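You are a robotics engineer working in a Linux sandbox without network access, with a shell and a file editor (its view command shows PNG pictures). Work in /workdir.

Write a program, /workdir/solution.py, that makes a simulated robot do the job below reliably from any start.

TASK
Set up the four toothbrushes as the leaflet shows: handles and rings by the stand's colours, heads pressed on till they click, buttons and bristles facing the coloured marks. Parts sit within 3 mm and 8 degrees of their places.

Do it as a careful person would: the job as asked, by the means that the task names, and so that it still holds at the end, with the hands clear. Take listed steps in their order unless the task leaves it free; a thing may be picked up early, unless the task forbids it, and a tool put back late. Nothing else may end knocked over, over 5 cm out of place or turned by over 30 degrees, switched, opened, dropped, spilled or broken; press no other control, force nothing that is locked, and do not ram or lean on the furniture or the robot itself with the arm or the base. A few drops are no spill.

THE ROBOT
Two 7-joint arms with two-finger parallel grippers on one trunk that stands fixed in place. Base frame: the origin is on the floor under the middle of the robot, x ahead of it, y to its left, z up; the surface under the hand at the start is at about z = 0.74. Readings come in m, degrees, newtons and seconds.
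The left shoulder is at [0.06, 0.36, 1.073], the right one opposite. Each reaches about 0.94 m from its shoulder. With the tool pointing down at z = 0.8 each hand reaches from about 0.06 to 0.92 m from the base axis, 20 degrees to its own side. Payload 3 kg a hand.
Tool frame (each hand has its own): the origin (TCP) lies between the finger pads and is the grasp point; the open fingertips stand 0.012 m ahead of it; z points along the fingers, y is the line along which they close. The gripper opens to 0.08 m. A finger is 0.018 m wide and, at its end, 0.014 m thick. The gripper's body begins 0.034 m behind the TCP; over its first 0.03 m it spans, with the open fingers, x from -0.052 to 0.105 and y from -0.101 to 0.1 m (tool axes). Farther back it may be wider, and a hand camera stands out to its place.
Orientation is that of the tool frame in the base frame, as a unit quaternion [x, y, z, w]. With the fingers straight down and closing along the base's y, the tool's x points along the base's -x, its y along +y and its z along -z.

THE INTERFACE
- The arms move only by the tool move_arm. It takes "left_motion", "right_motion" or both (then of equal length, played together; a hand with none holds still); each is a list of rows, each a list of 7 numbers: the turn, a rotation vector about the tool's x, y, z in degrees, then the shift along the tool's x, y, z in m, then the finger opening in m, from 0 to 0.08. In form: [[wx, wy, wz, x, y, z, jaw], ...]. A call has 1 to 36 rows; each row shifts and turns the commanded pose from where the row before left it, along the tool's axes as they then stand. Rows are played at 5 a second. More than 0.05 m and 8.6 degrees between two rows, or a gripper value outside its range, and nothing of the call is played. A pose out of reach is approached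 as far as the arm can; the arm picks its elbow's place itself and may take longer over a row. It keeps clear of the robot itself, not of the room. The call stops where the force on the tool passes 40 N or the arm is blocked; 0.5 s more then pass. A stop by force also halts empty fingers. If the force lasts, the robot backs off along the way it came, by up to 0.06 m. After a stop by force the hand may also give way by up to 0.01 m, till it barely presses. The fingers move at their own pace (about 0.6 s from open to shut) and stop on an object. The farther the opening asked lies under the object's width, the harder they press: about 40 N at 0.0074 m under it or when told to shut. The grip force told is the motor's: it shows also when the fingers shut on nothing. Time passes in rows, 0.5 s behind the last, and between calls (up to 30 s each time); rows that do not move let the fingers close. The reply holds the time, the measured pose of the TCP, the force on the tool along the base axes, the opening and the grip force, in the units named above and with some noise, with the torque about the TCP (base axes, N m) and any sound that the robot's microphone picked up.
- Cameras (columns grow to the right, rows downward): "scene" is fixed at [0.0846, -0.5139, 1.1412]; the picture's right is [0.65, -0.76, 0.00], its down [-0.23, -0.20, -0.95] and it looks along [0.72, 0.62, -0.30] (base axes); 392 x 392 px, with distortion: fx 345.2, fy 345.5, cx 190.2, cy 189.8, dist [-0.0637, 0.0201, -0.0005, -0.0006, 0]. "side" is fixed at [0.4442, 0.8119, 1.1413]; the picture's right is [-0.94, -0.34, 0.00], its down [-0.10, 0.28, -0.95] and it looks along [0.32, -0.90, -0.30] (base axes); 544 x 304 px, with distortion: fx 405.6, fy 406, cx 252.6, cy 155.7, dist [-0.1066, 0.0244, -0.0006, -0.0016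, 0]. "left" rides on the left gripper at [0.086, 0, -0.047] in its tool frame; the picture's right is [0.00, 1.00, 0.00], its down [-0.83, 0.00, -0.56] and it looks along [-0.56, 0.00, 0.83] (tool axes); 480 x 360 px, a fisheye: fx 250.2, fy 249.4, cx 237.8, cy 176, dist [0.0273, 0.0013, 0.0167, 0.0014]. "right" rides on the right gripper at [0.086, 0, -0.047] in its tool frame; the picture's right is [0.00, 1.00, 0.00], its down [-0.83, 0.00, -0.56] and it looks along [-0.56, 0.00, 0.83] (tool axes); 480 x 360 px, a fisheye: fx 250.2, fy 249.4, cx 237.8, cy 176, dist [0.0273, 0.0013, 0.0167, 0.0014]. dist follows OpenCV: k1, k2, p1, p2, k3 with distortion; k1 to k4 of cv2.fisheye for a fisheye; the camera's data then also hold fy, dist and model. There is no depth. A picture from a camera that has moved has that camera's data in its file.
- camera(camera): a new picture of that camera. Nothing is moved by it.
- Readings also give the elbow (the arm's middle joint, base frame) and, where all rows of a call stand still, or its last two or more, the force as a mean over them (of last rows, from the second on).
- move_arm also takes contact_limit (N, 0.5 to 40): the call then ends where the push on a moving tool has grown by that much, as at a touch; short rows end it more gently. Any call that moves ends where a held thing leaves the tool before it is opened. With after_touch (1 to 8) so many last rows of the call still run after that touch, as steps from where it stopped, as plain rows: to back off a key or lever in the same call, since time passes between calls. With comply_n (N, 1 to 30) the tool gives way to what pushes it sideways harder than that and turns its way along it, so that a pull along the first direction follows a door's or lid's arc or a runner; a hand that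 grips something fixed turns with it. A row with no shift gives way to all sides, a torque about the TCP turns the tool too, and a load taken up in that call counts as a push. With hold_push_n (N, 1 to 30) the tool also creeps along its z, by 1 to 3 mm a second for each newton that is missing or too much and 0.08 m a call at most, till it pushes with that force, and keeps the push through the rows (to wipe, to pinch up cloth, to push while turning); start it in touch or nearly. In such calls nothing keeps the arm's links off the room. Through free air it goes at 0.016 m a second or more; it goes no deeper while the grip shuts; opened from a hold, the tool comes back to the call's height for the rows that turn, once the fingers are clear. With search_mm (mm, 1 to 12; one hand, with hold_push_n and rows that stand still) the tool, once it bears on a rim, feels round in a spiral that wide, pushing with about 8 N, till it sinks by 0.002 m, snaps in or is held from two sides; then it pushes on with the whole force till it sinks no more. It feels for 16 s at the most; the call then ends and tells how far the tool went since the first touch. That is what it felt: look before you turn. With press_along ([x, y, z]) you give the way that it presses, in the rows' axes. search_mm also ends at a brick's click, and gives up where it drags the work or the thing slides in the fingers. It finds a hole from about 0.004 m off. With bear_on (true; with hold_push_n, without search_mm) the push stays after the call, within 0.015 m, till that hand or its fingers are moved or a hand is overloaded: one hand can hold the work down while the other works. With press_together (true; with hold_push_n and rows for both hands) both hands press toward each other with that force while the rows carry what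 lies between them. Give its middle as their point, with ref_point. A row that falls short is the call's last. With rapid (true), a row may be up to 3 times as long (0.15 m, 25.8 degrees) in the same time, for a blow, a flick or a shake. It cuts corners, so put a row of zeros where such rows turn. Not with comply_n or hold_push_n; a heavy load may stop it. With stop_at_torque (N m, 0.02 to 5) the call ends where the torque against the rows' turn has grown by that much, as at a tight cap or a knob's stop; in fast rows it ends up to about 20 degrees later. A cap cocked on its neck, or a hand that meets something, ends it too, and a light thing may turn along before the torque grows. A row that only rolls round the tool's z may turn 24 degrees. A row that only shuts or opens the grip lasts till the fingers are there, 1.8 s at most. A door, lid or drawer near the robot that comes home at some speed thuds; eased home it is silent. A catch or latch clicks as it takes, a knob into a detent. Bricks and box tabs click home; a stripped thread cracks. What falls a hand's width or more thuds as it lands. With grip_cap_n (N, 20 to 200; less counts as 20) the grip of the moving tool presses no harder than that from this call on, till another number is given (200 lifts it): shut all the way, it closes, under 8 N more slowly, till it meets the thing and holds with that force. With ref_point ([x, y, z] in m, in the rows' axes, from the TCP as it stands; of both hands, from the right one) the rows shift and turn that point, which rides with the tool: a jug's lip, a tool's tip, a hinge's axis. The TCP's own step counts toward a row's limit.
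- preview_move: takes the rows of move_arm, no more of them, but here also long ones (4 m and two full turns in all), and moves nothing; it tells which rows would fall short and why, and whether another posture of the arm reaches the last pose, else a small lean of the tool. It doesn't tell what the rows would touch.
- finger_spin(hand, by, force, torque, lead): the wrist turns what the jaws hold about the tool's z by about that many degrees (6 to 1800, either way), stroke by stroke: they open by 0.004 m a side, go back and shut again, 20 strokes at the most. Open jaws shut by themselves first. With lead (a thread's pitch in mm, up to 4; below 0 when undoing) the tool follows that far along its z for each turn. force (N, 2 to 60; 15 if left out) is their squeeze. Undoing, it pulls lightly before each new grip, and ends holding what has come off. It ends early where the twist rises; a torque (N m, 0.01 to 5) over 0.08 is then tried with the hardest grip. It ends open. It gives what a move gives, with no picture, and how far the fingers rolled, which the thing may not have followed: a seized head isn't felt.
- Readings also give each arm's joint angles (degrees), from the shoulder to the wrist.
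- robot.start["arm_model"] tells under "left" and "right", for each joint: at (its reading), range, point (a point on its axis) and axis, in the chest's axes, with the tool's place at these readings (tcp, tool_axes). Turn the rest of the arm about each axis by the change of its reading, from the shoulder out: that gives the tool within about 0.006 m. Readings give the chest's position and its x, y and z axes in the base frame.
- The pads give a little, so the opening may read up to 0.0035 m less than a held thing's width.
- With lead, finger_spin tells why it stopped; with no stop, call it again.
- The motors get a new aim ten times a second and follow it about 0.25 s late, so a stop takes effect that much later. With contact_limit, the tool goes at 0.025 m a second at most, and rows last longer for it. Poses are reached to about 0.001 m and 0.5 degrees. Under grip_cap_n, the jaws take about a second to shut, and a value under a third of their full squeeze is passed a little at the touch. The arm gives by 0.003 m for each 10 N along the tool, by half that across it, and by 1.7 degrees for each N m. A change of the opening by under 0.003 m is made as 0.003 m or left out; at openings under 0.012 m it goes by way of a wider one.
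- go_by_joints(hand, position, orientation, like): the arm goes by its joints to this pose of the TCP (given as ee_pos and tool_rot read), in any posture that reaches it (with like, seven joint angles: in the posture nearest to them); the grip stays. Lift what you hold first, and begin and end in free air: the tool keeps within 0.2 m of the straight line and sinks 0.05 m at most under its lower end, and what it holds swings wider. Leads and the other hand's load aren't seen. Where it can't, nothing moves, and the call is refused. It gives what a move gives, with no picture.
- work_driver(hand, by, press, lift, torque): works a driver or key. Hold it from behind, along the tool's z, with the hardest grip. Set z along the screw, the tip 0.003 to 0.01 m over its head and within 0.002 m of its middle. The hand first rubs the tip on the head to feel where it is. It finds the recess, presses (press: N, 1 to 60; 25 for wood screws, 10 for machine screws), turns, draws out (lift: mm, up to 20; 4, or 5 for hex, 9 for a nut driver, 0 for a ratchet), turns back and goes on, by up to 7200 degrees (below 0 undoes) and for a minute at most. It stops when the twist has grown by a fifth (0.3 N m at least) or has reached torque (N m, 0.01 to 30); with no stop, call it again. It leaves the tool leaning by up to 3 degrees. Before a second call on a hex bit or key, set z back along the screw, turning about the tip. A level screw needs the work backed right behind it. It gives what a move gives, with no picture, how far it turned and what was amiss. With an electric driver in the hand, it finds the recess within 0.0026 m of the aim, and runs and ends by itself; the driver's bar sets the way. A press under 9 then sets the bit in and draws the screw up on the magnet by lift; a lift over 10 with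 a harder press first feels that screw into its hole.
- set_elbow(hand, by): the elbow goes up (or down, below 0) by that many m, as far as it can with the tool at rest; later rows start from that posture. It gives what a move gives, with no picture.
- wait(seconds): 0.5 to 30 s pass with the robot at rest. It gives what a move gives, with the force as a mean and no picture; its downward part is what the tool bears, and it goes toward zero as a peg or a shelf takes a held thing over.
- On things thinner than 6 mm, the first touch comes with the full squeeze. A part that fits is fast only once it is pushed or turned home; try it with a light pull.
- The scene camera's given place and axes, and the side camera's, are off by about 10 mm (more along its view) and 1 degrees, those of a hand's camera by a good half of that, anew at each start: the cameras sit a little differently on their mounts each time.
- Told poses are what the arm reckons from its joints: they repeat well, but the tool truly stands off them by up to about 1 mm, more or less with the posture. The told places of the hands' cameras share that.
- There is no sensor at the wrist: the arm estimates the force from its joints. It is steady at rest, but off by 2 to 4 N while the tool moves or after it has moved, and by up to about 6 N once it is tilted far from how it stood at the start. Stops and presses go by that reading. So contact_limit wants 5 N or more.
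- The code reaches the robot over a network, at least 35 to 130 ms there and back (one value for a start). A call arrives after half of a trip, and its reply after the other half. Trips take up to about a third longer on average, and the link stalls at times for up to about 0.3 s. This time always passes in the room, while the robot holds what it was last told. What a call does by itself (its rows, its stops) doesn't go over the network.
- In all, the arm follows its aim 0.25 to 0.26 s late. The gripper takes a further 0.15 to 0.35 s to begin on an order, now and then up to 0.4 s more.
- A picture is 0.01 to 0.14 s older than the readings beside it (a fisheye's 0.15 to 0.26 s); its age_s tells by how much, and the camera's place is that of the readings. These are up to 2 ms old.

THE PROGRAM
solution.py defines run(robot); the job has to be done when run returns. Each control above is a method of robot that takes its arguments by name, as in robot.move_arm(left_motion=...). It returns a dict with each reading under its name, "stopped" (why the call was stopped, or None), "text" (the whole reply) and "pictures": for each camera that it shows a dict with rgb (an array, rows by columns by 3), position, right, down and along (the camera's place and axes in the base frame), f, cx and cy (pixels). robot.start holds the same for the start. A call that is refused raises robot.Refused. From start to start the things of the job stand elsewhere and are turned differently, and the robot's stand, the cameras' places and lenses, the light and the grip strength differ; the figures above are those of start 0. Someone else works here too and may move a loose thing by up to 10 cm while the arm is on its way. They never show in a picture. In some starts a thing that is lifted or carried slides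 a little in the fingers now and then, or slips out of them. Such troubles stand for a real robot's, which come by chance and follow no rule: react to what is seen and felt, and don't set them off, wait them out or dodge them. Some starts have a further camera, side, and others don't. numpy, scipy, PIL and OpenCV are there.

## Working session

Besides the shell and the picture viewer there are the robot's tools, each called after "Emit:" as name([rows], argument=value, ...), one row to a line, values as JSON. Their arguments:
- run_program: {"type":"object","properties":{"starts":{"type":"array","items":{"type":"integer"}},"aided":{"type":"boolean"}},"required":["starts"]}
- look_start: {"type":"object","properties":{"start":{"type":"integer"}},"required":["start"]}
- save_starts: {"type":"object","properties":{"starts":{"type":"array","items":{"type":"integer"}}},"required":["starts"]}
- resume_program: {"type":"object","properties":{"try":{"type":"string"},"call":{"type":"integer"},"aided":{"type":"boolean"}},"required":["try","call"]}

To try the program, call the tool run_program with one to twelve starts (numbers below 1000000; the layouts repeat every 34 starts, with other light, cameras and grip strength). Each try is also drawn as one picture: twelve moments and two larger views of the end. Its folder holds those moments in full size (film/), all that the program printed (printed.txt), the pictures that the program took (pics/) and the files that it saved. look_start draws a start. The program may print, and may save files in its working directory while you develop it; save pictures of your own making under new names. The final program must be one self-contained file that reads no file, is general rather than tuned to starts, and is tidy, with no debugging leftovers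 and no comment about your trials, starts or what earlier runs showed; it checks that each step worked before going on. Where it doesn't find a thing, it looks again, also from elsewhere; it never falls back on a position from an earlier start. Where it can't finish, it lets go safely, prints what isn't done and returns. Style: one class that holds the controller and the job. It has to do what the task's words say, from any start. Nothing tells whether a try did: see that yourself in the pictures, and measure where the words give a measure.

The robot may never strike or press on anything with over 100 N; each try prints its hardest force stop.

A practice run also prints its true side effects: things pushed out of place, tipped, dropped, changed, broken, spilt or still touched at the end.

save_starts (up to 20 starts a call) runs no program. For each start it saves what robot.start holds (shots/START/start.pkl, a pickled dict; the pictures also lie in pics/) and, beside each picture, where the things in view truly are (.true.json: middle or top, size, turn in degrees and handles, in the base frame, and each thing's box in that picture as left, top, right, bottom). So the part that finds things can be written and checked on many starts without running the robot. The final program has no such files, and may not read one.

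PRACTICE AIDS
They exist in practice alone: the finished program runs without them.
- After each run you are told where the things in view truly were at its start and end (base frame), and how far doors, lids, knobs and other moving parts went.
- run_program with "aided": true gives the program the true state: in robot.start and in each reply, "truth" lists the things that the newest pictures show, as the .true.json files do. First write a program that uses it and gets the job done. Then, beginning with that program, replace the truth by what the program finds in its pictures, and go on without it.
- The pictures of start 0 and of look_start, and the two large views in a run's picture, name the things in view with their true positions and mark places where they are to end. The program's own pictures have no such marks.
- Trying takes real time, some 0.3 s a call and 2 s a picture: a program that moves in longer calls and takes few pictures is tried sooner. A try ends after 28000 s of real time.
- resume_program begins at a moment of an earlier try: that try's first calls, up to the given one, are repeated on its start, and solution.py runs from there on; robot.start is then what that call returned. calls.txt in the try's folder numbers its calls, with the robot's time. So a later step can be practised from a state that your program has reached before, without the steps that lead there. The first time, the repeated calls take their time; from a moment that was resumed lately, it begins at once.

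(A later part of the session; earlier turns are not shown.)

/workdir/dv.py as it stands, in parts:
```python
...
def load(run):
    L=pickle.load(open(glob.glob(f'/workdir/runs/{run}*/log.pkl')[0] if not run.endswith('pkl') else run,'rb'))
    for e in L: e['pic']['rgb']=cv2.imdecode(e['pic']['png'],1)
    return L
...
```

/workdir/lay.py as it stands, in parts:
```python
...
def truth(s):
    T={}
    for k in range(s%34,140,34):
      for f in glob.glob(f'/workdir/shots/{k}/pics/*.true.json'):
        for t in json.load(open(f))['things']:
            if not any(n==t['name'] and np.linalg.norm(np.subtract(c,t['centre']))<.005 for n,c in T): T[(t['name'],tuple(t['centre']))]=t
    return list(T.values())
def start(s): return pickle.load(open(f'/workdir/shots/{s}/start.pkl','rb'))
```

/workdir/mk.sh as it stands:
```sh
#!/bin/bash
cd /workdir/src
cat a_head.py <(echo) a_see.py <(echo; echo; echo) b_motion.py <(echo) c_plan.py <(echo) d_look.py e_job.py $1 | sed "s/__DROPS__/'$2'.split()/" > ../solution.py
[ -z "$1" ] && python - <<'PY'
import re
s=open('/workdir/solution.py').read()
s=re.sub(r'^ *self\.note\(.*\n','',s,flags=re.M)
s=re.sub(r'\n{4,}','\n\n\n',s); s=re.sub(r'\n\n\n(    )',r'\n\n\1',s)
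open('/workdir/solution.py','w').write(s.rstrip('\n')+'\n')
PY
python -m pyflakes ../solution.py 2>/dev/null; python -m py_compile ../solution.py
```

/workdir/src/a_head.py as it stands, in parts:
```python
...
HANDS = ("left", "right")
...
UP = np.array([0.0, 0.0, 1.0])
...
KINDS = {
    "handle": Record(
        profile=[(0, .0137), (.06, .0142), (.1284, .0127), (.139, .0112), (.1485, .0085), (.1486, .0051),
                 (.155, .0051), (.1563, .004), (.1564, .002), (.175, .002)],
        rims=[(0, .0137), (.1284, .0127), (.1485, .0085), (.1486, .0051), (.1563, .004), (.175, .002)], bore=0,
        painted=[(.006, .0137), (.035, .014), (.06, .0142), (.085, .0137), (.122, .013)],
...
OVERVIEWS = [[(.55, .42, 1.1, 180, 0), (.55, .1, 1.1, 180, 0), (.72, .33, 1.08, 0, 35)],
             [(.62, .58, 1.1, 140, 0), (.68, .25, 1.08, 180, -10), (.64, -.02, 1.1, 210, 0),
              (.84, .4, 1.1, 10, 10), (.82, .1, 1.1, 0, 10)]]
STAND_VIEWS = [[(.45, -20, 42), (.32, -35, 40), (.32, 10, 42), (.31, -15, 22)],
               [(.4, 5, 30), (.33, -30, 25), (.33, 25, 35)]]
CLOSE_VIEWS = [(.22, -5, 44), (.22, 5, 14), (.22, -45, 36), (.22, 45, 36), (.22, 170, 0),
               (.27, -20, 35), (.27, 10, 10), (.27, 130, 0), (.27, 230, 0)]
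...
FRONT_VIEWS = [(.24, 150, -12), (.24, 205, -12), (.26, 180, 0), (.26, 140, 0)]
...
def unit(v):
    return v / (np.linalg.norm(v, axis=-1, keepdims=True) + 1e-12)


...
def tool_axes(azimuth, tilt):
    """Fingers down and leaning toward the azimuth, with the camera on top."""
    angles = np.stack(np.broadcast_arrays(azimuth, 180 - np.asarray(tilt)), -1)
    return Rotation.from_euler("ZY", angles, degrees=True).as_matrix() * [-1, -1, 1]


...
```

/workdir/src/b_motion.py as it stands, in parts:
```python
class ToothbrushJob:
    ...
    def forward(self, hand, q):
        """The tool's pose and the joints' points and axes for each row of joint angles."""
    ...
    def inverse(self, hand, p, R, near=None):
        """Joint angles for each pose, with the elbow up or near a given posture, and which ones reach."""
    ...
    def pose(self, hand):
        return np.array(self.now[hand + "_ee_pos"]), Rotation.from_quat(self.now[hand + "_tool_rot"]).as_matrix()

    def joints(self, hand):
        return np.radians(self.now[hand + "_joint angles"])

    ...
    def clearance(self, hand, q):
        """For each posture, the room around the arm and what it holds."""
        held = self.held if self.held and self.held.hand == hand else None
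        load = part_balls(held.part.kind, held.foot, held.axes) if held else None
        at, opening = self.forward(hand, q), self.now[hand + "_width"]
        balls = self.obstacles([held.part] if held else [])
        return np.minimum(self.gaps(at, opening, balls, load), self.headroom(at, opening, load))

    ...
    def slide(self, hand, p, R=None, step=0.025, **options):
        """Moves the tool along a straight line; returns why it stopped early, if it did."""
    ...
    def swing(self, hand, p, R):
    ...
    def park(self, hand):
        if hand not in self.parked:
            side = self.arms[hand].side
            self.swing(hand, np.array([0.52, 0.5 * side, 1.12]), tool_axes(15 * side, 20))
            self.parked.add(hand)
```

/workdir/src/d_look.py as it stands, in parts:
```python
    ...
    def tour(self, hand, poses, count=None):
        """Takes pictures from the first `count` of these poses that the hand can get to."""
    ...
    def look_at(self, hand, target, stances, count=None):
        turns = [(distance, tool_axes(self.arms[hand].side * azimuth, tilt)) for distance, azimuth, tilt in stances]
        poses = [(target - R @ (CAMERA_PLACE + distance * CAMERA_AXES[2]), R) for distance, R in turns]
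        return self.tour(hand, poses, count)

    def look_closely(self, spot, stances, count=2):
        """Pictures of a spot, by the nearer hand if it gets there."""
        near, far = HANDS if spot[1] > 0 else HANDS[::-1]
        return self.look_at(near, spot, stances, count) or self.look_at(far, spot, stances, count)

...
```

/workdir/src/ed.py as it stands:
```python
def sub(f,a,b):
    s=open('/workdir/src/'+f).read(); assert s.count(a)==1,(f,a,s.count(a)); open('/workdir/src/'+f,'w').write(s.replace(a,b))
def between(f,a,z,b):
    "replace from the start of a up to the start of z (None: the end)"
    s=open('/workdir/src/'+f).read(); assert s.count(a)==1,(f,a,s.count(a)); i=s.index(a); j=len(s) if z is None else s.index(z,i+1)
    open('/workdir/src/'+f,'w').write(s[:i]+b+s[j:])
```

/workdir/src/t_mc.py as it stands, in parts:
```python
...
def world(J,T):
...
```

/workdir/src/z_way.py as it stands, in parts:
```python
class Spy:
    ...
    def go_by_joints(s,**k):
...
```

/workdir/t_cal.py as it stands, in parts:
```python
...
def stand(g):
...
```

```bash
cd /workdir/src && cat tj.py; cat t_mc.py; grep -n -B2 -A42 "def free_way" b_motion.py
```

```text
import sys,time,pickle,glob; sys.path.insert(0,'/workdir')
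exec(''.join(open('/workdir/src/'+f).read()+'\n' for f in ('a_head.py','a_see.py','b_motion.py','c_plan.py','d_look.py','e_job.py')))
from dv import load
from mont import mont
from lay import start,truth
np.set_printoptions(suppress=True,linewidth=200,precision=4,legacy='1.25')
exec(open('/workdir/src/tl.py').read().split("precision=4)\n")[1])
class Off(ToothbrushJob):
    verbose=0
    def __init__(s): super().__init__(Record(start=start(0),Refused=KeyError)); s.notes={}
    def look_at(s,*a): return []
    def note(s,tag,part,*a):
        if tag=='locate':
            fit,fits=a; far=[f.score for f in fits if f.score and (np.linalg.norm(f.foot-fit.foot)>.008)]
            s.notes.setdefault(id(part),[]).append(f"{fit.score:.2f}({getattr(fit,'paint',0):.2f})/{max(far,default=0):.2f}")
        if tag=='button': s.notes[id(part)].append(f'b{a[1]:.2f}')
def errs(J,T):
    out=[]
    for p in J.parts:
        if p.foot is None: out.append(f'{p.colour} {p.kind} MISSING {J.notes.get(id(p))}'); continue
        c=[tpose(t) for t in T if tpose(t)[0]==p.kind and (p.kind=='head' or p.colour in t['name'])]; c=min(c,key=lambda x:np.linalg.norm(x[1]-p.foot))
        out.append(f"{p.colour[0]}{p.kind[:2]} {np.linalg.norm(p.foot-c[1])*1e3:.1f}"+(f" {wrap(heading(p.axes[:,0])-heading(c[2][:,0])):+.0f}d" if p.kind!='ring' else '')+' '+' '.join(J.notes.get(id(p),[])))
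    return out
def setup(run):
    L=load(run); J=Off(); views(L,J.mount); V={h:[e['v'] for e in L if e['cam']==h and e['tag']=='survey'] for h in HANDS}
    J.stand=max(filter(None,map(find_stand,J.sights(V['left'][:3]))),key=lambda s:s.support)
    for h in HANDS: J.calibrate(h,V[h][:7])
    return L,J,V
from tj import *
def world(J,T):
    heads=[]
    for t in T:
        n=t['name']; c=np.array(t['centre']); A=yawed(t['yaw']-90)
        if 'stand' in n: J.stand=Record(top=np.r_[c[:2],.77],axes=A,size=STAND_SIZE,colours=list(COLOURS))
        elif 'board' in n: J.board=Record(top=np.r_[c[:2],.754],axes=A,size=BOARD_SIZE)
        elif 'leaf' in n:
            B=yawed(t['yaw']+90); J.leaflet=Record(top=np.r_[c[:2],.871]-B[:,0]*.023,axes=B@Rotation.from_euler('y',-62,degrees=True).as_matrix(),size=LEAFLET_SIZE)
        else:
            k='handle' if 'handle' in n else 'ring' if 'ring' in n else 'head'
            f=np.r_[c[:2],t['foot_top_z'][0]]-(A[:,0]*.0023 if k=='head' else 0)
            if k=='head': heads.append((f,A))
            else: p=next(p for p in J.parts if p.kind==k and p.colour==n.split()[0]); p.foot,p.axes=f,A
    for p,(f,A) in zip(J.parts[8:],sorted(heads,key=lambda h:-h[0][1])): p.foot,p.axes=f,A
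def seat(J,p): p.foot,p.axes,p.clicked=J.seat(p),J.stand.axes,p.kind=='head'
def play(J,until,out):
    J.inspect=lambda:None
    for it in range(30):
        if until(): return True
        if max(p.setbacks for p in J.parts)>6: return False
        try: m=J.next_move()
        except Trouble: return False
        if m is None: return True
        p=m.part; riders=J.riders(p)
        if p is J.stranded: J.stranded=None
        if m.goal: g=m.goal; out.append(p.colour[0]+p.kind[:2]+('>' if g.is_seat else '~')); p.foot,p.axes=g.foot,g.axes; p.clicked=g.is_seat and p.kind=='head'
        else:
            p.setbacks+=1; g=next(J.ways_down(J.hold_of(m,m.p,m.R)),None)
            if g is None: out.append('NOWAYDOWN'); return False
            p.foot,p.axes=g.foot.copy(),g.axes
            if p.kind=='ring' and abs(p.axes[2,2])>.5: p.foot[2]=TABLE; p.axes=np.eye(3)
            out.append(p.colour[0]+p.kind[:2]+('^' if is_upright(p) else '_')+'%.0f'%m.cost)
        for r in riders: r.foot=J.seat(r)
    return False
if __name__=='__main__':
  kind=sys.argv[1]; rng=np.random.default_rng(int(sys.argv[3])); ok=0; n=0
  for s in eval(sys.argv[2]):
    J=Off(); world(J,truth(s)); out=[]; t0=time.time(); rng=np.random.default_rng(s+100*int(sys.argv[3]))
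    if kind=='none':
        r=play(J,lambda:False,out); print(s,r,len(out),' '.join(o for o in out if '>' not in o),'%.0fs'%(time.time()-t0),flush=True); continue
    k=list(KINDS).index(kind); order=[J.parts[4*k+i] for i in rng.permutation(4)]; i=rng.integers(4); p=order[i]
    for q in J.parts[:4*k]+order[:i]: seat(J,q)
    f=max(0,rng.uniform(-1,1)); c0=p.foot+f*(J.seat(p)-p.foot); L=KINDS[kind].length; balls=J.obstacles([p])
    for tries in range(10000):
        c=c0+(1+tries/300)*rng.normal(size=3)*[1,1,0]*{'handle':.06,'ring':.025,'head':.035}[kind]
        A=np.eye(3) if kind=='ring' else Rotation.from_euler('ZYZ',[rng.uniform(0,360),90,rng.choice([90,-90])],degrees=True).as_matrix()
        c[2]=J.ground(c)+(.004 if kind=='ring' else KINDS[kind].profile[0][1]+.0005); b=part_balls(kind,c-A[:,2]*L/2,A)
        hi=balls[balls[:,2]+balls[:,3]>c[2]]
        if (np.linalg.norm(b[:,None,:3]-hi[:,:3],axis=2)-b[:,3:]-hi[:,3]).min()>-.001 and J.ground(b[:,:3]).max()<=J.ground(c) and not covers(J.leaflet,c): break
    p.foot,p.axes=c-A[:,2]*L/2,A
    r=play(J,lambda:J.is_done(p),out); ok+=r; n+=1
    if not r: pickle.dump((J.stand,J.board,J.leaflet,J.parts,[q is p for q in J.parts].index(True)),open(f'/tmp/f_{kind}{s}.pkl','wb'))
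    if not r or len(out)>9: print(s,'ok ' if r else 'FAIL',p.colour[0],((c-J.stand.top)@J.stand.axes).round(3),'hd %.0f'%heading(A[:,2]),' '.join(out),'%.0fs'%(time.time()-t0),flush=True)
  print(ok,n)
194-        self.parked.discard(hand)
195-
196:    def free_way(self, hand, starts, ends):
197-        """The nearest pair of stations between which the joints can turn with nothing in the way."""
198-        for a, b in sorted(product(starts, ends), key=lambda way: way[0].cost + way[1].cost):
199-            if self.clearance(hand, np.linspace(a.q, b.q, 24)).min() > 0.022:
200-                return a, b
201-        return None
202-
203-    def swing(self, hand, p, R):
204-        goal, reached = self.inverse(hand, p, R)
205-        if not reached[0] or self.clearance(hand, goal)[0] < 0.008:
206-            raise NoWay("a pose is out of reach")
207-        ends, side = self.stations(hand, p, R, goal[0]), self.arms[hand].side
208-        for _ in range(6):
209-            starts = self.stations(hand, *self.pose(hand), self.joints(hand))
210-            way = self.free_way(hand, starts, ends)
211-            direct = way is not None
212-            if not direct:
213-                detours = [self.stations(hand, np.array([.56, side * y, 1.14]), tool_axes(side * azimuth, 25), None)[:1]
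214-                           for y, azimuth in product((.1, .35), (-20, 20))]
215-                way = self.free_way(hand, starts, [via[0] for via in detours if self.free_way(hand, via, ends)])
216-            if way is None:
217-                break
218-            start, end = way
219-            if start.cost > 0:
220-                self.glide(hand, start.p)
221-                continue
222-            try:
223-                self.now = self.robot.go_by_joints(hand=hand, position=end.p.tolist(), like=np.degrees(end.q).tolist(),
224-                                                   orientation=Rotation.from_matrix(end.R).as_quat().tolist())
225-            except self.robot.Refused:
226-                self.note("refused")
227-                ends = [other for other in ends if other.cost > end.cost + 0.03]
228-                continue
229-            self.check_arrival()
230-            if direct:
231-                if end.cost > 0:
232-                    self.glide(hand, p, R)
233-                return
234-        raise NoWay("there is no free way")
235-
236-    def park(self, hand):
237-        if hand not in self.parked:
238-            side = self.arms[hand].side
```

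```bash
cd /workdir && cat > src/z_go.py <<'EOF'

ToothbrushJob.note=lambda *a:None
def shape_of(J,h,q0,q1):
    p=J.forward(h,np.linspace(q0,q1,41)).p; d=unit(p[-1]-p[0]); t=np.clip((p-p[0])@d,0,np.linalg.norm(p[-1]-p[0]))
    return min(p[0,2],p[-1,2])-p[:,2].min(), np.linalg.norm(p-p[0]-t[:,None]*d,axis=1).max(), p[:,2].min()
def run(robot):
    J=ToothbrushJob(robot); rng=np.random.default_rng(1); out=[]
    for h in HANDS: J.slide(h,np.r_[J.pose(h)[0][:2],1.15])
    J.park('right'); h='left'; n=0
    while n<70:
        p=np.array([rng.uniform(.5,.75),rng.uniform(0,.5),rng.uniform(1.12,1.25)]); R=tool_axes(rng.uniform(-60,60),rng.uniform(10,45))
        near=np.radians([rng.uniform(-80,60),20,rng.uniform(-50,70),110,rng.uniform(-40,20),20,-170]); near[2]=-near[0]*.8
        q,ok=J.inverse(h,p,R,near)
        if not ok[0]: continue
        q0=J.joints(h); sag,bow,low=shape_of(J,h,q0,q[0])
        if low<1.03 or (sag<.03 and rng.uniform()<.75): continue
        t0=robot.wait(seconds=.5)['time_s']
        try: J.now=robot.go_by_joints(hand=h,position=p.tolist(),like=np.degrees(q[0]).tolist(),orientation=Rotation.from_matrix(R).as_quat().tolist())
        except robot.Refused as e: out.append('refused sag %.3f bow %.3f %s'%(sag,bow,str(e)[:200])); n+=1; continue
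        q1=J.joints(h); s2,b2,_=shape_of(J,h,q0,q1); n+=1
        out.append('%.3f sag planned %.3f bow %.3f dq %3.0f dist %.2f dt %.1f qerr %.0f'%(s2,sag,b2,np.degrees(abs(q1-q0).max()),np.linalg.norm(J.forward(h,q0[None]).p[0]-p),J.now['time_s']-t0,np.degrees(abs(q1-q[0]).max())))
    open('dev.txt','w').write('\n'.join(out)+'\n'+J.now['text'])
EOF
./mk.sh z_go.py ""
```

```text
(no output)
```

Emit:
run_program(starts=[1009], aided=true)

```text
start 1009: the program ran to its end; ended at 303 s after 143 calls; force stops 0; side effects: none; picture: runs/036_start1009/film.png
truly, at the start (base frame, m): blue toothbrush handle middle [0.67, 0.149, 0.828], turned -31.0 degrees; blue marker ring middle [0.682, -0.225, 0.768], turned -90.0 degrees; green toothbrush handle middle [0.79, 0.364, 0.828], turned -137.0 degrees; green marker ring middle [0.681, -0.125, 0.768], turned -90.0 degrees; pink toothbrush handle middle [0.721, 0.331, 0.828], turned -116.0 degrees; pink marker ring middle [0.682, -0.275, 0.768], turned -90.0 degrees; orange toothbrush handle middle [0.752, 0.223, 0.828], turned -135.0 degrees; orange marker ring middle [0.682, -0.175, 0.768], turned -90.0 degrees; brush head middle [0.736, -0.124, 0.79], turned -110.0 degrees; brush head middle [0.736, -0.175, 0.79], turned -75.0 degrees; brush head middle [0.736, -0.225, 0.79], turned -90.0 degrees; brush head middle [0.737, -0.275, 0.79], turned -60.0 degrees; brush head board middle [0.71, -0.2, 0.754], turned -90.0 degrees; toothbrush charging stand middle [0.828, 0.05, 0.755], turned -90.0 degrees
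truly, at the end (base frame, m): blue toothbrush handle middle [0.67, 0.149, 0.828], turned -31.0 degrees; blue marker ring middle [0.682, -0.225, 0.768], turned -90.0 degrees; green toothbrush handle middle [0.79, 0.364, 0.828], turned -137.0 degrees; green marker ring middle [0.681, -0.125, 0.768], turned -90.0 degrees; pink toothbrush handle middle [0.721, 0.331, 0.828], turned -116.0 degrees; pink marker ring middle [0.682, -0.275, 0.768], turned -90.0 degrees; orange toothbrush handle middle [0.752, 0.223, 0.828], turned -135.0 degrees; orange marker ring middle [0.682, -0.175, 0.768], turned -90.0 degrees; brush head middle [0.736, -0.124, 0.79], turned -110.0 degrees; brush head middle [0.736, -0.175, 0.79], turned -75.0 degrees; brush head middle [0.736, -0.225, 0.79], turned -90.0 degrees; brush head middle [0.737, -0.275, 0.79], turned -60.0 degrees
```

```bash
cd /workdir && sort -n runs/036_start1009/dev.txt | cut -c1-220
```

```text
0.000 sag planned 0.000 bow 0.003 dq  23 dist 0.05 dt 1.4 qerr 9
0.000 sag planned 0.000 bow 0.003 dq  37 dist 0.08 dt 2.0 qerr 3
0.000 sag planned 0.000 bow 0.003 dq  60 dist 0.13 dt 2.2 qerr 6
0.000 sag planned 0.000 bow 0.004 dq  17 dist 0.12 dt 1.4 qerr 1
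0.000 sag planned 0.000 bow 0.004 dq  36 dist 0.10 dt 1.8 qerr 3
0.000 sag planned 0.000 bow 0.005 dq  34 dist 0.18 dt 1.8 qerr 1
0.000 sag planned 0.000 bow 0.005 dq  38 dist 0.13 dt 1.9 qerr 2
0.000 sag planned 0.000 bow 0.006 dq  62 dist 0.10 dt 2.3 qerr 2
0.000 sag planned 0.000 bow 0.007 dq  25 dist 0.14 dt 1.5 qerr 3
0.000 sag planned 0.000 bow 0.007 dq  35 dist 0.09 dt 1.8 qerr 2
0.000 sag planned 0.000 bow 0.009 dq 157 dist 0.20 dt 4.6 qerr 9
0.000 sag planned 0.000 bow 0.010 dq  36 dist 0.17 dt 1.8 qerr 4
0.000 sag planned 0.000 bow 0.010 dq  50 dist 0.08 dt 2.3 qerr 4
0.000 sag planned 0.000 bow 0.010 dq  58 dist 0.13 dt 3.3 qerr 4
0.000 sag planned 0.000 bow 0.011 dq 100 dist 0.23 dt 3.2 qerr 1
0.000 sag planned 0.000 bow 0.012 dq  50 dist 0.07 dt 2.2 qerr 2
0.000 sag planned 0.000 bow 0.012 dq  85 dist 0.10 dt 3.3 qerr 3
0.000 sag planned 0.000 bow 0.014 dq  28 dist 0.20 dt 1.7 qerr 1
0.000 sag planned 0.000 bow 0.014 dq  31 dist 0.23 dt 2.4 qerr 0
0.000 sag planned 0.000 bow 0.014 dq  44 dist 0.23 dt 2.1 qerr 1
0.000 sag planned 0.000 bow 0.014 dq  67 dist 0.16 dt 2.7 qerr 1
0.000 sag planned 0.000 bow 0.015 dq  36 dist 0.22 dt 1.9 qerr 5
0.000 sag planned 0.000 bow 0.016 dq  57 dist 0.12 dt 2.4 qerr 0
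0.000 sag planned 0.000 bow 0.016 dq 103 dist 0.21 dt 3.3 qerr 4
0.000 sag planned 0.000 bow 0.017 dq  48 dist 0.27 dt 2.2 qerr 1
0.000 sag planned 0.000 bow 0.017 dq  59 dist 0.24 dt 3.3 qerr 1
0.000 sag planned 0.000 bow 0.017 dq  78 dist 0.29 dt 2.6 qerr 12
0.000 sag planned 0.000 bow 0.019 dq  36 dist 0.19 dt 1.8 qerr 0
0.000 sag planned 0.000 bow 0.022 dq  72 dist 0.19 dt 2.9 qerr 1
0.000 sag planned 0.000 bow 0.023 dq  76 dist 0.26 dt 2.7 qerr 3
0.000 sag planned 0.000 bow 0.026 dq  43 dist 0.30 dt 2.8 qerr 2
0.000 sag planned 0.000 bow 0.026 dq  58 dist 0.34 dt 2.7 qerr 4
0.000 sag planned 0.000 bow 0.027 dq  93 dist 0.11 dt 3.7 qerr 2
0.000 sag planned 0.000 bow 0.030 dq  43 dist 0.28 dt 2.2 qerr 1
0.000 sag planned 0.000 bow 0.033 dq  95 dist 0.12 dt 3.5 qerr 1
0.000 sag planned 0.000 bow 0.034 dq  18 dist 0.41 dt 2.3 qerr 11
0.000 sag planned 0.000 bow 0.040 dq  77 dist 0.23 dt 3.4 qerr 14
0.000 sag planned 0.000 bow 0.058 dq  98 dist 0.24 dt 3.6 qerr 2
0.000 sag planned 0.000 bow 0.068 dq  83 dist 0.14 dt 3.3 qerr 1
0.000 sag planned 0.000 bow 0.075 dq  63 dist 0.51 dt 2.8 qerr 4
0.000 sag planned 0.000 bow 0.077 dq 104 dist 0.15 dt 3.8 qerr 4
0.000 sag planned 0.000 bow 0.080 dq  58 dist 0.21 dt 2.5 qerr 0
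0.000 sag planned 0.000 bow 0.096 dq  70 dist 0.10 dt 2.9 qerr 3
chest axes: [[1.0, 0.0, -0.0001], [0.0, 1.0, 0.0001], [0.0001, -0.0001, 1.0]]
chest position: [0.0002, -0.0001, 1.0731]
left_ee_pos: [0.701, 0.2571, 1.1963]
left_elbow: [0.1821, 0.3509, 1.3759]
left_force: [0.2, -2.3, -0.9]
left_grasp_force: 0.1
left_joint angles: [-22.6, 8.9, 42.2, 97.7, -40.4, 66.8, -99.1]
left_tool_rot: [0.872, 0.396, 0.263, -0.118]
left_width: 0.08
left_wrist_torque: [0.28, 0.03, -0.04]
right_ee_pos: [0.5203, -0.5001, 1.1198]
right_elbow: [0.011, -0.354, 1.3959]
right_force: [2.0, 0.4, 0.2]
right_grasp_force: 0.0
right_joint angles: [-13.3, -23.3, -3.6, 141.9, -0.9, 41.5, -181.2]
right_tool_rot: [0.976, -0.131, 0.172, 0.02]
right_width: 0.08
right_wrist_torque: [-0.11, 0.38, -0.01]
time_s: 302.7
0.001 sag planned 0.001 bow 0.026 dq  74 dist 0.31 dt 2.9 qerr 0
0.002 sag planned 0.002 bow 0.039 dq  44 dist 0.21 dt 2.1 qerr 1
0.005 sag planned 0.005 bow 0.200 dq 212 dist 0.29 dt 6.8 qerr 1
0.010 sag planned 0.011 bow 0.011 dq 117 dist 0.16 dt 3.6 qerr 3
0.020 sag planned 0.021 bow 0.040 dq  76 dist 0.20 dt 3.2 qerr 7
0.021 sag planned 0.026 bow 0.042 dq 117 dist 0.26 dt 4.2 qerr 4
0.023 sag planned 0.017 bow 0.033 dq 120 dist 0.35 dt 4.2 qerr 3
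0.039 sag planned 0.040 bow 0.104 dq 112 dist 0.26 dt 4.2 qerr 7
0.049 sag planned 0.042 bow 0.106 dq 127 dist 0.14 dt 4.5 qerr 3
0.059 sag planned 0.062 bow 0.067 dq 128 dist 0.14 dt 4.0 qerr 2
0.063 sag planned 0.063 bow 0.080 dq  87 dist 0.17 dt 2.9 qerr 0
0.064 sag planned 0.056 bow 0.087 dq  98 dist 0.18 dt 3.7 qerr 4
0.064 sag planned 0.061 bow 0.070 dq  55 dist 0.08 dt 2.4 qerr 3
0.064 sag planned 0.074 bow 0.066 dq  69 dist 0.09 dt 2.8 qerr 4
0.069 sag planned 0.067 bow 0.094 dq  94 dist 0.30 dt 3.6 qerr 1
0.071 sag planned 0.065 bow 0.104 dq  89 dist 0.33 dt 3.4 qerr 5
0.072 sag planned 0.074 bow 0.074 dq  48 dist 0.22 dt 2.2 qerr 1
0.074 sag planned 0.073 bow 0.090 dq  64 dist 0.26 dt 2.6 qerr 3
0.078 sag planned 0.078 bow 0.087 dq 119 dist 0.36 dt 4.2 qerr 1
0.080 sag planned 0.081 bow 0.132 dq 109 dist 0.18 dt 4.0 qerr 2
0.081 sag planned 0.066 bow 0.092 dq 129 dist 0.10 dt 4.5 qerr 6
0.096 sag planned 0.099 bow 0.097 dq 142 dist 0.28 dt 4.9 qerr 1
0.096 sag planned 0.100 bow 0.111 dq  96 dist 0.09 dt 3.6 qerr 2
0.111 sag planned 0.108 bow 0.126 dq  88 dist 0.23 dt 3.3 qerr 3
0.120 sag planned 0.149 bow 0.125 dq  98 dist 0.07 dt 4.5 qerr 32
0.135 sag planned 0.128 bow 0.137 dq 162 dist 0.14 dt 5.4 qerr 2
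0.173 sag planned 0.169 bow 0.191 dq 105 dist 0.36 dt 4.0 qerr 4
```

```bash
cd /workdir/src && wc -l *.py | tail -60; grep -l "def go_by_joints" *.py
```

```text
   175 a_head.py
   452 a_see.py
   241 b_motion.py
   271 c_plan.py
   325 d_look.py
   279 e_job.py
     6 ed.py
     8 t_a.py
     6 t_b.py
     9 t_c.py
    24 t_cmp.py
    29 t_col.py
    25 t_f.py
    10 t_g.py
    45 t_h.py
    13 t_hh.py
    12 t_k.py
    17 t_l.py
    20 t_l2.py
    14 t_lh.py
    13 t_ly.py
    55 t_mc.py
    16 t_mk.py
    10 t_mv.py
    26 t_nb.py
    12 t_nb2.py
     7 t_o.py
    19 t_o2.py
    13 t_o3.py
    62 t_p.py
    10 t_palm.py
    26 t_plan.py
    10 t_r.py
     4 t_s.py
    26 t_st.py
     6 t_st2.py
    22 t_why.py
    19 t_y.py
    28 tj.py
    42 tl.py
    10 tl2.py
    79 z_aided.py
    69 z_dev.py
    30 z_drop.py
    17 z_exp.py
    22 z_go.py
    18 z_shift.py
    21 z_survey.py
    23 z_way.py
  2696 total
z_way.py
```

```bash
cd /workdir/src && cp b_motion.py ../old/b_motion_v3.py && cat > t_kin.py <<'EOF'
from t_mc import *
import copy
class Fake:
    Refused=KeyError
    def __init__(s): s.start=start(0); s.S=dict(s.start); s.S.update(stopped=None,text=''); s.go=[]; s.calls=0
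    def put(s,h,q,p,R):
        s.S=dict(s.S); s.S[h+'_joint angles']=np.degrees(q); s.S[h+'_ee_pos']=p; s.S[h+'_tool_rot']=Rotation.from_matrix(R).as_quat()
    def move_arm(s,left_motion=None,right_motion=None,**o):
        J=s.J; h='left' if left_motion else 'right'; p,R=J.pose(h); q=J.joints(h); s.calls+=1; P=[];Rs=[]
        for r in left_motion or right_motion:
            p=p+R@r[3:6]; R=R@Rotation.from_rotvec(r[:3],degrees=True).as_matrix(); P.append(p);Rs.append(R)
        if np.linalg.norm(p-J.pose(h)[0])>1e-4 or abs(R-J.pose(h)[1]).max()>1e-3: q=J.inverse(h,p,R,q)[0][0]
        s.put(h,q,p,R); s.S[h+'_width']=r[6] or s.width; return s.S
    def go_by_joints(s,hand,position,orientation,like):
        J=s.J; path=np.linspace(J.joints(hand),np.radians(like),25); p=J.forward(hand,path).p; s.calls+=1
        c=J.clearance(hand,path); d=np.minimum(np.linalg.norm(p-p[0],axis=1),np.linalg.norm(p-p[-1],axis=1))
        s.go.append((min(p[0,2],p[-1,2])-p[:,2].min(),np.linalg.norm(p-np.linspace(p[0],p[-1],25),axis=1).max(),c.min(),c[d>.08].min() if (d>.08).any() else 1,np.degrees(np.ptp(path,axis=0).max()),bool(J.held),p[:,2].max()))
        s.put(hand,path[-1],np.array(position),Rotation.from_quat(orientation).as_matrix()); return s.S
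class Kin(ToothbrushJob):
    def note(s,*a): pass
    def look(s,h): s.looks+=1; return s.looks
    def examine(s,*a): pass
    check_bystanders=examine_seat=examine_hold=examine
    def press(s): s.held.part.clicked=True
    def inspect(s): s.counts.append(len(s.look_closely(s.stand.top+.13*UP,FRONT_VIEWS)))
    def pick(s,m): s.robot.width=KINDS[m.part.kind].width; s.moves+=1; super().pick(m)
    def survey(s):
        if s.stand: return
        for h in HANDS: s.slide(h,np.r_[s.pose(h)[0][:2],1.08])
        world(s,s.T); keep=[p.foot for p in s.parts]; b,l=s.board,s.leaflet
        for p in s.parts: p.foot=None
        s.board=s.leaflet=None
        for h in HANDS:
            side=s.arms[h].side
            s.counts.append(len(s.tour(h,[(np.array([x,side*y,z]),tool_axes(side*a,t)) for x,y,z,a,t in OVERVIEWS[0]])+s.look_at(h,s.stand.top,STAND_VIEWS[0])))
        s.board,s.leaflet=b,l
        for p,f in zip(s.parts,keep): p.foot=f
        s.counts.append(len(s.look_closely(s.board.top+.03*UP,CLOSE_VIEWS)))
    def examine_hold(s):
        p,R=s.pose(s.held.hand); s.held.part.foot,s.held.part.axes=p+R@s.held.foot,R@s.held.axes
if __name__=='__main__':
  for n in eval(sys.argv[1]):
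    F=Fake(); J=Kin(F); F.J=J; J.T=truth(n); J.looks=J.moves=0; J.counts=[]; t0=time.process_time()
    J.run(); G=np.array(F.go); bad=G[(G[:,0]>.04)|(G[:,1]>.18)]
    print(n,'moves',J.moves,'calls',F.calls,'gos',len(G),'views',J.counts,'narrow',(G[:,3]<.04).sum(),'topheld %.2f'%G[G[:,5]>0,6].mean(),'%.0fs'%(time.process_time()-t0),'odd',[('sag %.2f bow %.2f clr %.3f'%tuple(b[:3])+' H'*int(b[5])) for b in bad],flush=True)
EOF
(timeout 550 python t_kin.py '[23]+list(range(0,8))' > /tmp/k_a.txt 2>&1 &  timeout 550 python t_kin.py 'range(8,17)' > /tmp/k_b.txt 2>&1; wait); cat /tmp/k_a.txt /tmp/k_b.txt | grep -v "All four"
```

```text
23 moves 13 calls 302 gos 58 views [7, 6, 2, 2, 2, 2] narrow 12 topheld 1.02 33s odd ['sag 0.06 bow 0.06 clr 0.155', 'sag 0.06 bow 0.09 clr 0.026', 'sag 0.07 bow 0.07 clr 0.023', 'sag 0.14 bow 0.18 clr 0.033 H', 'sag 0.08 bow 0.09 clr 0.027 H']
0 moves 13 calls 309 gos 60 views [7, 7, 2, 2, 2, 2] narrow 16 topheld 1.01 32s odd ['sag 0.08 bow 0.08 clr 0.140', 'sag 0.05 bow 0.05 clr 0.168', 'sag 0.06 bow 0.16 clr 0.028 H', 'sag 0.15 bow 0.18 clr 0.028 H', 'sag 0.05 bow 0.06 clr 0.027 H', 'sag 0.11 bow 0.12 clr 0.025 H']
1 moves 12 calls 287 gos 53 views [7, 7, 2, 2, 2, 2] narrow 18 topheld 0.98 23s odd ['sag 0.05 bow 0.05 clr 0.168', 'sag 0.08 bow 0.08 clr 0.140', 'sag 0.12 bow 0.14 clr 0.028', 'sag 0.08 bow 0.16 clr 0.038', 'sag 0.06 bow 0.08 clr 0.029 H', 'sag 0.05 bow 0.08 clr 0.023 H']
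2 moves 12 calls 285 gos 58 views [7, 7, 2, 2, 2, 2] narrow 13 topheld 1.00 23s odd ['sag 0.10 bow 0.10 clr 0.120', 'sag 0.00 bow 0.20 clr 0.030', 'sag 0.06 bow 0.07 clr 0.026 H']
3 moves 13 calls 302 gos 52 views [7, 7, 2, 2, 2, 2] narrow 18 topheld 0.97 22s odd ['sag 0.05 bow 0.05 clr 0.168', 'sag 0.08 bow 0.08 clr 0.140', 'sag 0.07 bow 0.10 clr 0.022']
4 moves 12 calls 284 gos 57 views [7, 7, 2, 2, 2, 2] narrow 13 topheld 0.99 29s odd ['sag 0.05 bow 0.05 clr 0.166', 'sag 0.05 bow 0.05 clr 0.166']
5 moves 13 calls 305 gos 55 views [7, 7, 2, 2, 2, 2] narrow 15 topheld 0.99 26s odd ['sag 0.08 bow 0.08 clr 0.140', 'sag 0.05 bow 0.05 clr 0.168', 'sag 0.10 bow 0.15 clr 0.028 H', 'sag 0.04 bow 0.04 clr 0.025']
6 moves 15 calls 348 gos 61 views [7, 6, 2, 2, 2, 2] narrow 18 topheld 0.97 28s odd ['sag 0.08 bow 0.08 clr 0.137', 'sag 0.06 bow 0.10 clr 0.025 H', 'sag 0.06 bow 0.07 clr 0.033', 'sag 0.05 bow 0.10 clr 0.022 H']
7 moves 12 calls 286 gos 59 views [7, 7, 2, 2, 2, 2] narrow 11 topheld 0.99 26s odd ['sag 0.06 bow 0.06 clr 0.155', 'sag 0.06 bow 0.06 clr 0.155', 'sag 0.06 bow 0.06 clr 0.026', 'sag 0.10 bow 0.11 clr 0.026 H', 'sag 0.07 bow 0.08 clr 0.029 H']
8 moves 13 calls 302 gos 53 views [7, 6, 2, 2, 2, 2] narrow 20 topheld 1.00 25s odd ['sag 0.10 bow 0.10 clr 0.120', 'sag 0.05 bow 0.10 clr 0.026']
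9 moves 12 calls 287 gos 56 views [7, 7, 2, 2, 2, 2] narrow 15 topheld 0.97 30s odd ['sag 0.08 bow 0.08 clr 0.140', 'sag 0.05 bow 0.05 clr 0.168', 'sag 0.00 bow 0.18 clr 0.029']
10 moves 13 calls 314 gos 58 views [7, 7, 2, 2, 2, 2] narrow 19 topheld 1.00 27s odd ['sag 0.10 bow 0.10 clr 0.120', 'sag 0.05 bow 0.12 clr 0.026 H', 'sag 0.07 bow 0.09 clr 0.027', 'sag 0.15 bow 0.16 clr 0.036', 'sag 0.00 bow 0.21 clr 0.025', 'sag 0.11 bow 0.16 clr 0.029 H']
11 moves 12 calls 287 gos 58 views [7, 7, 2, 2, 2, 2] narrow 15 topheld 0.99 26s odd ['sag 0.08 bow 0.08 clr 0.140', 'sag 0.05 bow 0.05 clr 0.168', 'sag 0.08 bow 0.09 clr 0.024', 'sag 0.08 bow 0.14 clr 0.026', 'sag 0.11 bow 0.12 clr 0.025 H', 'sag 0.00 bow 0.20 clr 0.030', 'sag 0.17 bow 0.18 clr 0.025 H']
12 moves 12 calls 280 gos 51 views [7, 6, 2, 2, 2, 2] narrow 14 topheld 0.99 21s odd ['sag 0.10 bow 0.10 clr 0.120', 'sag 0.05 bow 0.08 clr 0.024 H']
13 moves 12 calls 288 gos 56 views [7, 7, 2, 2, 2, 2] narrow 15 topheld 1.00 43s odd ['sag 0.10 bow 0.10 clr 0.120', 'sag 0.07 bow 0.08 clr 0.026', 'sag 0.19 bow 0.21 clr 0.026 H', 'sag 0.12 bow 0.16 clr 0.025', 'sag 0.11 bow 0.16 clr 0.026 H']
14 moves 13 calls 308 gos 55 views [7, 6, 2, 2, 2, 2] narrow 17 topheld 0.97 24s odd ['sag 0.06 bow 0.06 clr 0.155', 'sag 0.08 bow 0.09 clr 0.025', 'sag 0.12 bow 0.14 clr 0.026', 'sag 0.05 bow 0.07 clr 0.032 H', 'sag 0.05 bow 0.11 clr 0.023 H']
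15 moves 13 calls 308 gos 57 views [7, 7, 2, 2, 2, 2] narrow 16 topheld 1.01 30s odd ['sag 0.08 bow 0.08 clr 0.140', 'sag 0.05 bow 0.05 clr 0.168', 'sag 0.15 bow 0.16 clr 0.025 H', 'sag 0.11 bow 0.12 clr 0.024', 'sag 0.07 bow 0.10 clr 0.024', 'sag 0.12 bow 0.14 clr 0.028 H', 'sag 0.13 bow 0.18 clr 0.021', 'sag 0.07 bow 0.14 clr 0.024 H']
16 moves 13 calls 306 gos 57 views [7, 7, 2, 2, 2, 2] narrow 17 topheld 0.98 24s odd ['sag 0.08 bow 0.08 clr 0.140', 'sag 0.05 bow 0.05 clr 0.168', 'sag 0.07 bow 0.15 clr 0.029', 'sag 0.06 bow 0.07 clr 0.023 H']
```

```bash
cd /workdir/src && python - <<'EOF'
from ed import *
sub('b_motion.py','''        """The nearest pair of stations between which the joints can turn with nothing in the way."""
        for a, b in sorted(product(starts, ends), key=lambda way: way[0].cost + way[1].cost):
            if self.clearance(hand, np.linspace(a.q, b.q, 24)).min() > 0.022:
                return a, b
        return None
''','''        """The nearest pair of stations between which the joints can turn; a long way needs more room halfway."""
        for a, b in sorted(product(starts, ends), key=lambda way: way[0].cost + way[1].cost):
            spare = min(0.025, 0.03 * np.abs(b.q - a.q).max()) * np.sin(np.linspace(0, np.pi, 24))
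            if (self.clearance(hand, np.linspace(a.q, b.q, 24)) - spare).min() > 0.022:
                return a, b
        return None

    def first_stop(self, hand, start, end):
        """The farthest point of a way up to which it is nearly straight, so that the arm takes no way of its own."""
        path = np.linspace(start.q, end.q, 13)
        at = self.forward(hand, path)
        for i in range(12, 0, -1):
            if np.linalg.norm(at.p[:i + 1] - np.linspace(at.p[0], at.p[i], i + 1), axis=1).max() < 0.035:
                break
        return end if i == 12 else Record(p=at.p[i], R=at.R[i], q=path[i])
''')
sub('b_motion.py','''        for _ in range(6):
            starts = self.stations''','''        for _ in range(12):
            starts = self.stations''')
sub('b_motion.py','''            try:
                self.now = self.robot.go_by_joints(hand=hand, position=end.p.tolist(), like=np.degrees(end.q).tolist(),
                                                   orientation=Rotation.from_matrix(end.R).as_quat().tolist())
''','''            to = self.first_stop(hand, start, end)
            try:
                self.now = self.robot.go_by_joints(hand=hand, position=to.p.tolist(), like=np.degrees(to.q).tolist(),
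                                                   orientation=Rotation.from_matrix(to.R).as_quat().tolist())
''')
sub('b_motion.py','''            if direct:
                if end.cost''','''            if direct and to is end:
                if end.cost''')
EOF
(timeout 570 python t_kin.py '[23]+list(range(0,8))' > /tmp/k_a.txt 2>&1 &  timeout 570 python t_kin.py 'range(8,17)' > /tmp/k_b.txt 2>&1; wait); cat /tmp/k_a.txt /tmp/k_b.txt | grep -v "All four"
```

```text
23 moves 13 calls 350 gos 98 views [7, 6, 2, 2, 2, 2] narrow 1 topheld 1.02 46s odd []
0 moves 13 calls 351 gos 97 views [7, 7, 2, 2, 2, 2] narrow 4 topheld 0.99 50s odd []
1 moves 12 calls 320 gos 80 views [7, 7, 2, 2, 2, 2] narrow 2 topheld 0.97 30s odd []
2 moves 12 calls 330 gos 93 views [7, 7, 2, 2, 2, 2] narrow 0 topheld 1.00 36s odd []
3 moves 13 calls 324 gos 71 views [7, 7, 2, 2, 2, 2] narrow 2 topheld 0.97 28s odd []
4 moves 12 calls 319 gos 87 views [7, 7, 2, 2, 2, 2] narrow 3 topheld 0.98 36s odd []
5 moves 13 calls 334 gos 83 views [7, 7, 2, 2, 2, 2] narrow 0 topheld 1.00 31s odd []
6 moves 15 calls 382 gos 90 views [7, 6, 2, 2, 2, 2] narrow 5 topheld 0.98 36s odd []
7 moves 12 calls 324 gos 91 views [7, 7, 2, 2, 2, 2] narrow 1 topheld 1.02 37s odd []
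8 moves 13 calls 327 gos 69 views [7, 6, 2, 2, 2, 2] narrow 4 topheld 1.01 36s odd []
9 moves 12 calls 318 gos 84 views [7, 7, 2, 2, 2, 2] narrow 4 topheld 0.98 41s odd []
10 moves 13 calls 347 gos 89 views [7, 7, 2, 2, 2, 2] narrow 8 topheld 1.00 36s odd []
11 moves 12 calls 327 gos 92 views [7, 7, 2, 2, 2, 2] narrow 4 topheld 1.02 37s odd []
12 moves 12 calls 303 gos 70 views [7, 6, 2, 2, 2, 2] narrow 6 topheld 0.99 28s odd []
13 moves 12 calls 334 gos 93 views [7, 7, 2, 2, 2, 2] narrow 5 topheld 0.98 62s odd []
14 moves 13 calls 340 gos 83 views [7, 6, 2, 2, 2, 2] narrow 2 topheld 0.97 28s odd []
15 moves 13 calls 353 gos 97 views [7, 7, 2, 2, 2, 2] narrow 0 topheld 0.99 45s odd []
16 moves 13 calls 336 gos 86 views [7, 7, 2, 2, 2, 2] narrow 8 topheld 0.99 28s odd []
```

```bash
cd /workdir/src && python - <<'EOF'
import re
s=open('t_kin.py').read()
s=s.replace("    def press(s)","    most=0\n    def swing(s,*a):\n        c=s.robot.calls; super().swing(*a); s.most=max(s.most,s.robot.calls-c)\n    def press(s)").replace("'views',J.counts,","'views',J.counts,'most',J.most,")
open('t_kin.py','w').write(s)
EOF
(timeout 570 python t_kin.py 'range(17,26)' > /tmp/k_a.txt 2>&1 &  timeout 570 python t_kin.py 'range(26,34)' > /tmp/k_b.txt 2>&1; wait); cat /tmp/k_a.txt /tmp/k_b.txt | grep -v "All four"
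```

```text
17 moves 12 calls 318 gos 77 views [7, 7, 2, 2, 2, 2] most 4 narrow 2 topheld 0.99 29s odd []
18 moves 12 calls 321 gos 86 views [7, 7, 2, 2, 2, 2] most 5 narrow 4 topheld 1.00 54s odd []
19 moves 12 calls 343 gos 103 views [7, 7, 2, 2, 2, 2] most 6 narrow 1 topheld 1.00 43s odd []
20 moves 12 calls 315 gos 78 views [7, 7, 2, 2, 2, 2] most 6 narrow 1 topheld 1.00 37s odd []
21 moves 14 calls 368 gos 93 views [7, 6, 2, 2, 2, 2] most 7 narrow 4 topheld 0.98 40s odd []
22 moves 13 calls 340 gos 86 views [7, 7, 2, 2, 2, 2] most 6 narrow 3 topheld 0.98 30s odd []
23 moves 13 calls 350 gos 98 views [7, 6, 2, 2, 2, 2] most 7 narrow 1 topheld 1.02 45s odd []
24 moves 12 calls 311 gos 76 views [7, 6, 2, 2, 2, 2] most 5 narrow 9 topheld 1.00 34s odd []
25 moves 12 calls 337 gos 100 views [7, 7, 2, 2, 2, 2] most 8 narrow 1 topheld 0.98 53s odd []
26 moves 12 calls 334 gos 100 views [7, 7, 2, 2, 2, 2] most 7 narrow 4 topheld 0.97 39s odd []
27 moves 13 calls 339 gos 93 views [7, 7, 2, 2, 2, 2] most 4 narrow 2 topheld 0.99 32s odd []
28 moves 12 calls 317 gos 81 views [7, 7, 2, 2, 2, 2] most 4 narrow 4 topheld 0.98 31s odd []
Traceback (most recent call last):
  File "/workdir/src/t_kin.py", line 47, in <module>
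    J.run(); G=np.array(F.go); bad=G[(G[:,0]>.04)|(G[:,1]>.18)]
    ~~~~~^^
  File "<string>", line 1747, in run
  File "<string>", line 1727, in work
  File "/workdir/src/t_kin.py", line 41, in survey
    s.counts.append(len(s.look_closely(s.board.top+.03*UP,CLOSE_VIEWS)))
                                       ^^^^^^^^^^^
AttributeError: 'NoneType' object has no attribute 'top'
```

```bash
cd /workdir && cat > /tmp/hz.py <<'EOF'
import pickle,glob,collections,sys
C=collections.Counter(); odd=[]
for f in sorted(glob.glob('runs/02[6-9]_*/log.pkl')+glob.glob('runs/03[01]_*/log.pkl')):
    try: L=pickle.load(open(f,'rb'))
    except Exception as e: print(f,e); continue
    T=L[-1]['truth'] or []
    zs=[t['centre'][2] for t in T if t['name']=='brush head' and t['centre'][2]>.9]
    C.update(zs)
    if any(z>.9405 for z in zs): odd.append((f,[(t['centre'][1],t['centre'][2]) for t in T if t['name']=='brush head']))
print(sorted(C.items())); print(*odd,sep='\n')
EOF
timeout 500 python /tmp/hz.py
```

```text
[(0.932, 1), (0.94, 154), (0.941, 7)]
('runs/026_start231/log.pkl', [(0.087, 0.94), (0.029, 0.94), (-0.029, 0.941), (-0.087, 0.94)])
('runs/027_start230/log.pkl', [(0.137, 0.94), (0.08, 0.941), (0.022, 0.94), (-0.036, 0.94)])
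('runs/028_start232/log.pkl', [(0.087, 0.94), (0.029, 0.941), (-0.03, 0.94), (-0.086, 0.94)])
('runs/029_start242/log.pkl', [(0.087, 0.94), (0.028, 0.94), (-0.028, 0.94), (-0.086, 0.941)])
('runs/029_start245/log.pkl', [(0.087, 0.94), (0.029, 0.94), (-0.029, 0.94), (-0.087, 0.941)])
('runs/029_start249/log.pkl', [(0.137, 0.941), (0.079, 0.94), (0.021, 0.94), (-0.037, 0.94)])
('runs/030_start258/log.pkl', [(0.137, 0.94), (0.079, 0.941), (0.02, 0.94), (-0.037, 0.94)])
```

```bash
cd /workdir && grep -n "def first_stop" src/b_motion.py; sed -i 's/^        s.counts.append(len(s.look_closely(s.board.top/        if s.board: s.counts.append(len(s.look_closely(s.board.top/' src/t_kin.py; cd src; (timeout 400 python t_kin.py 'range(29,32)' > /tmp/k_a.txt 2>&1 &  timeout 400 python t_kin.py 'range(32,34)' > /tmp/k_b.txt 2>&1; wait); cat /tmp/k_a.txt /tmp/k_b.txt | grep -v "All four"
```

```text
204:    def first_stop(self, hand, start, end):
29 moves 12 calls 315 gos 71 views [7, 7, 2, 2, 2] most 6 narrow 4 topheld 1.01 29s odd []
30 moves 12 calls 325 gos 83 views [7, 7, 2, 2, 2, 2] most 6 narrow 5 topheld 1.00 40s odd []
31 moves 12 calls 340 gos 97 views [7, 7, 2, 2, 2, 2] most 8 narrow 1 topheld 1.00 46s odd []
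32 moves 12 calls 325 gos 97 views [7, 7, 2, 2, 2, 2] most 4 narrow 3 topheld 0.98 30s odd []
33 moves 13 calls 326 gos 73 views [7, 6, 2, 2, 2, 2] most 5 narrow 3 topheld 0.97 29s odd []
```

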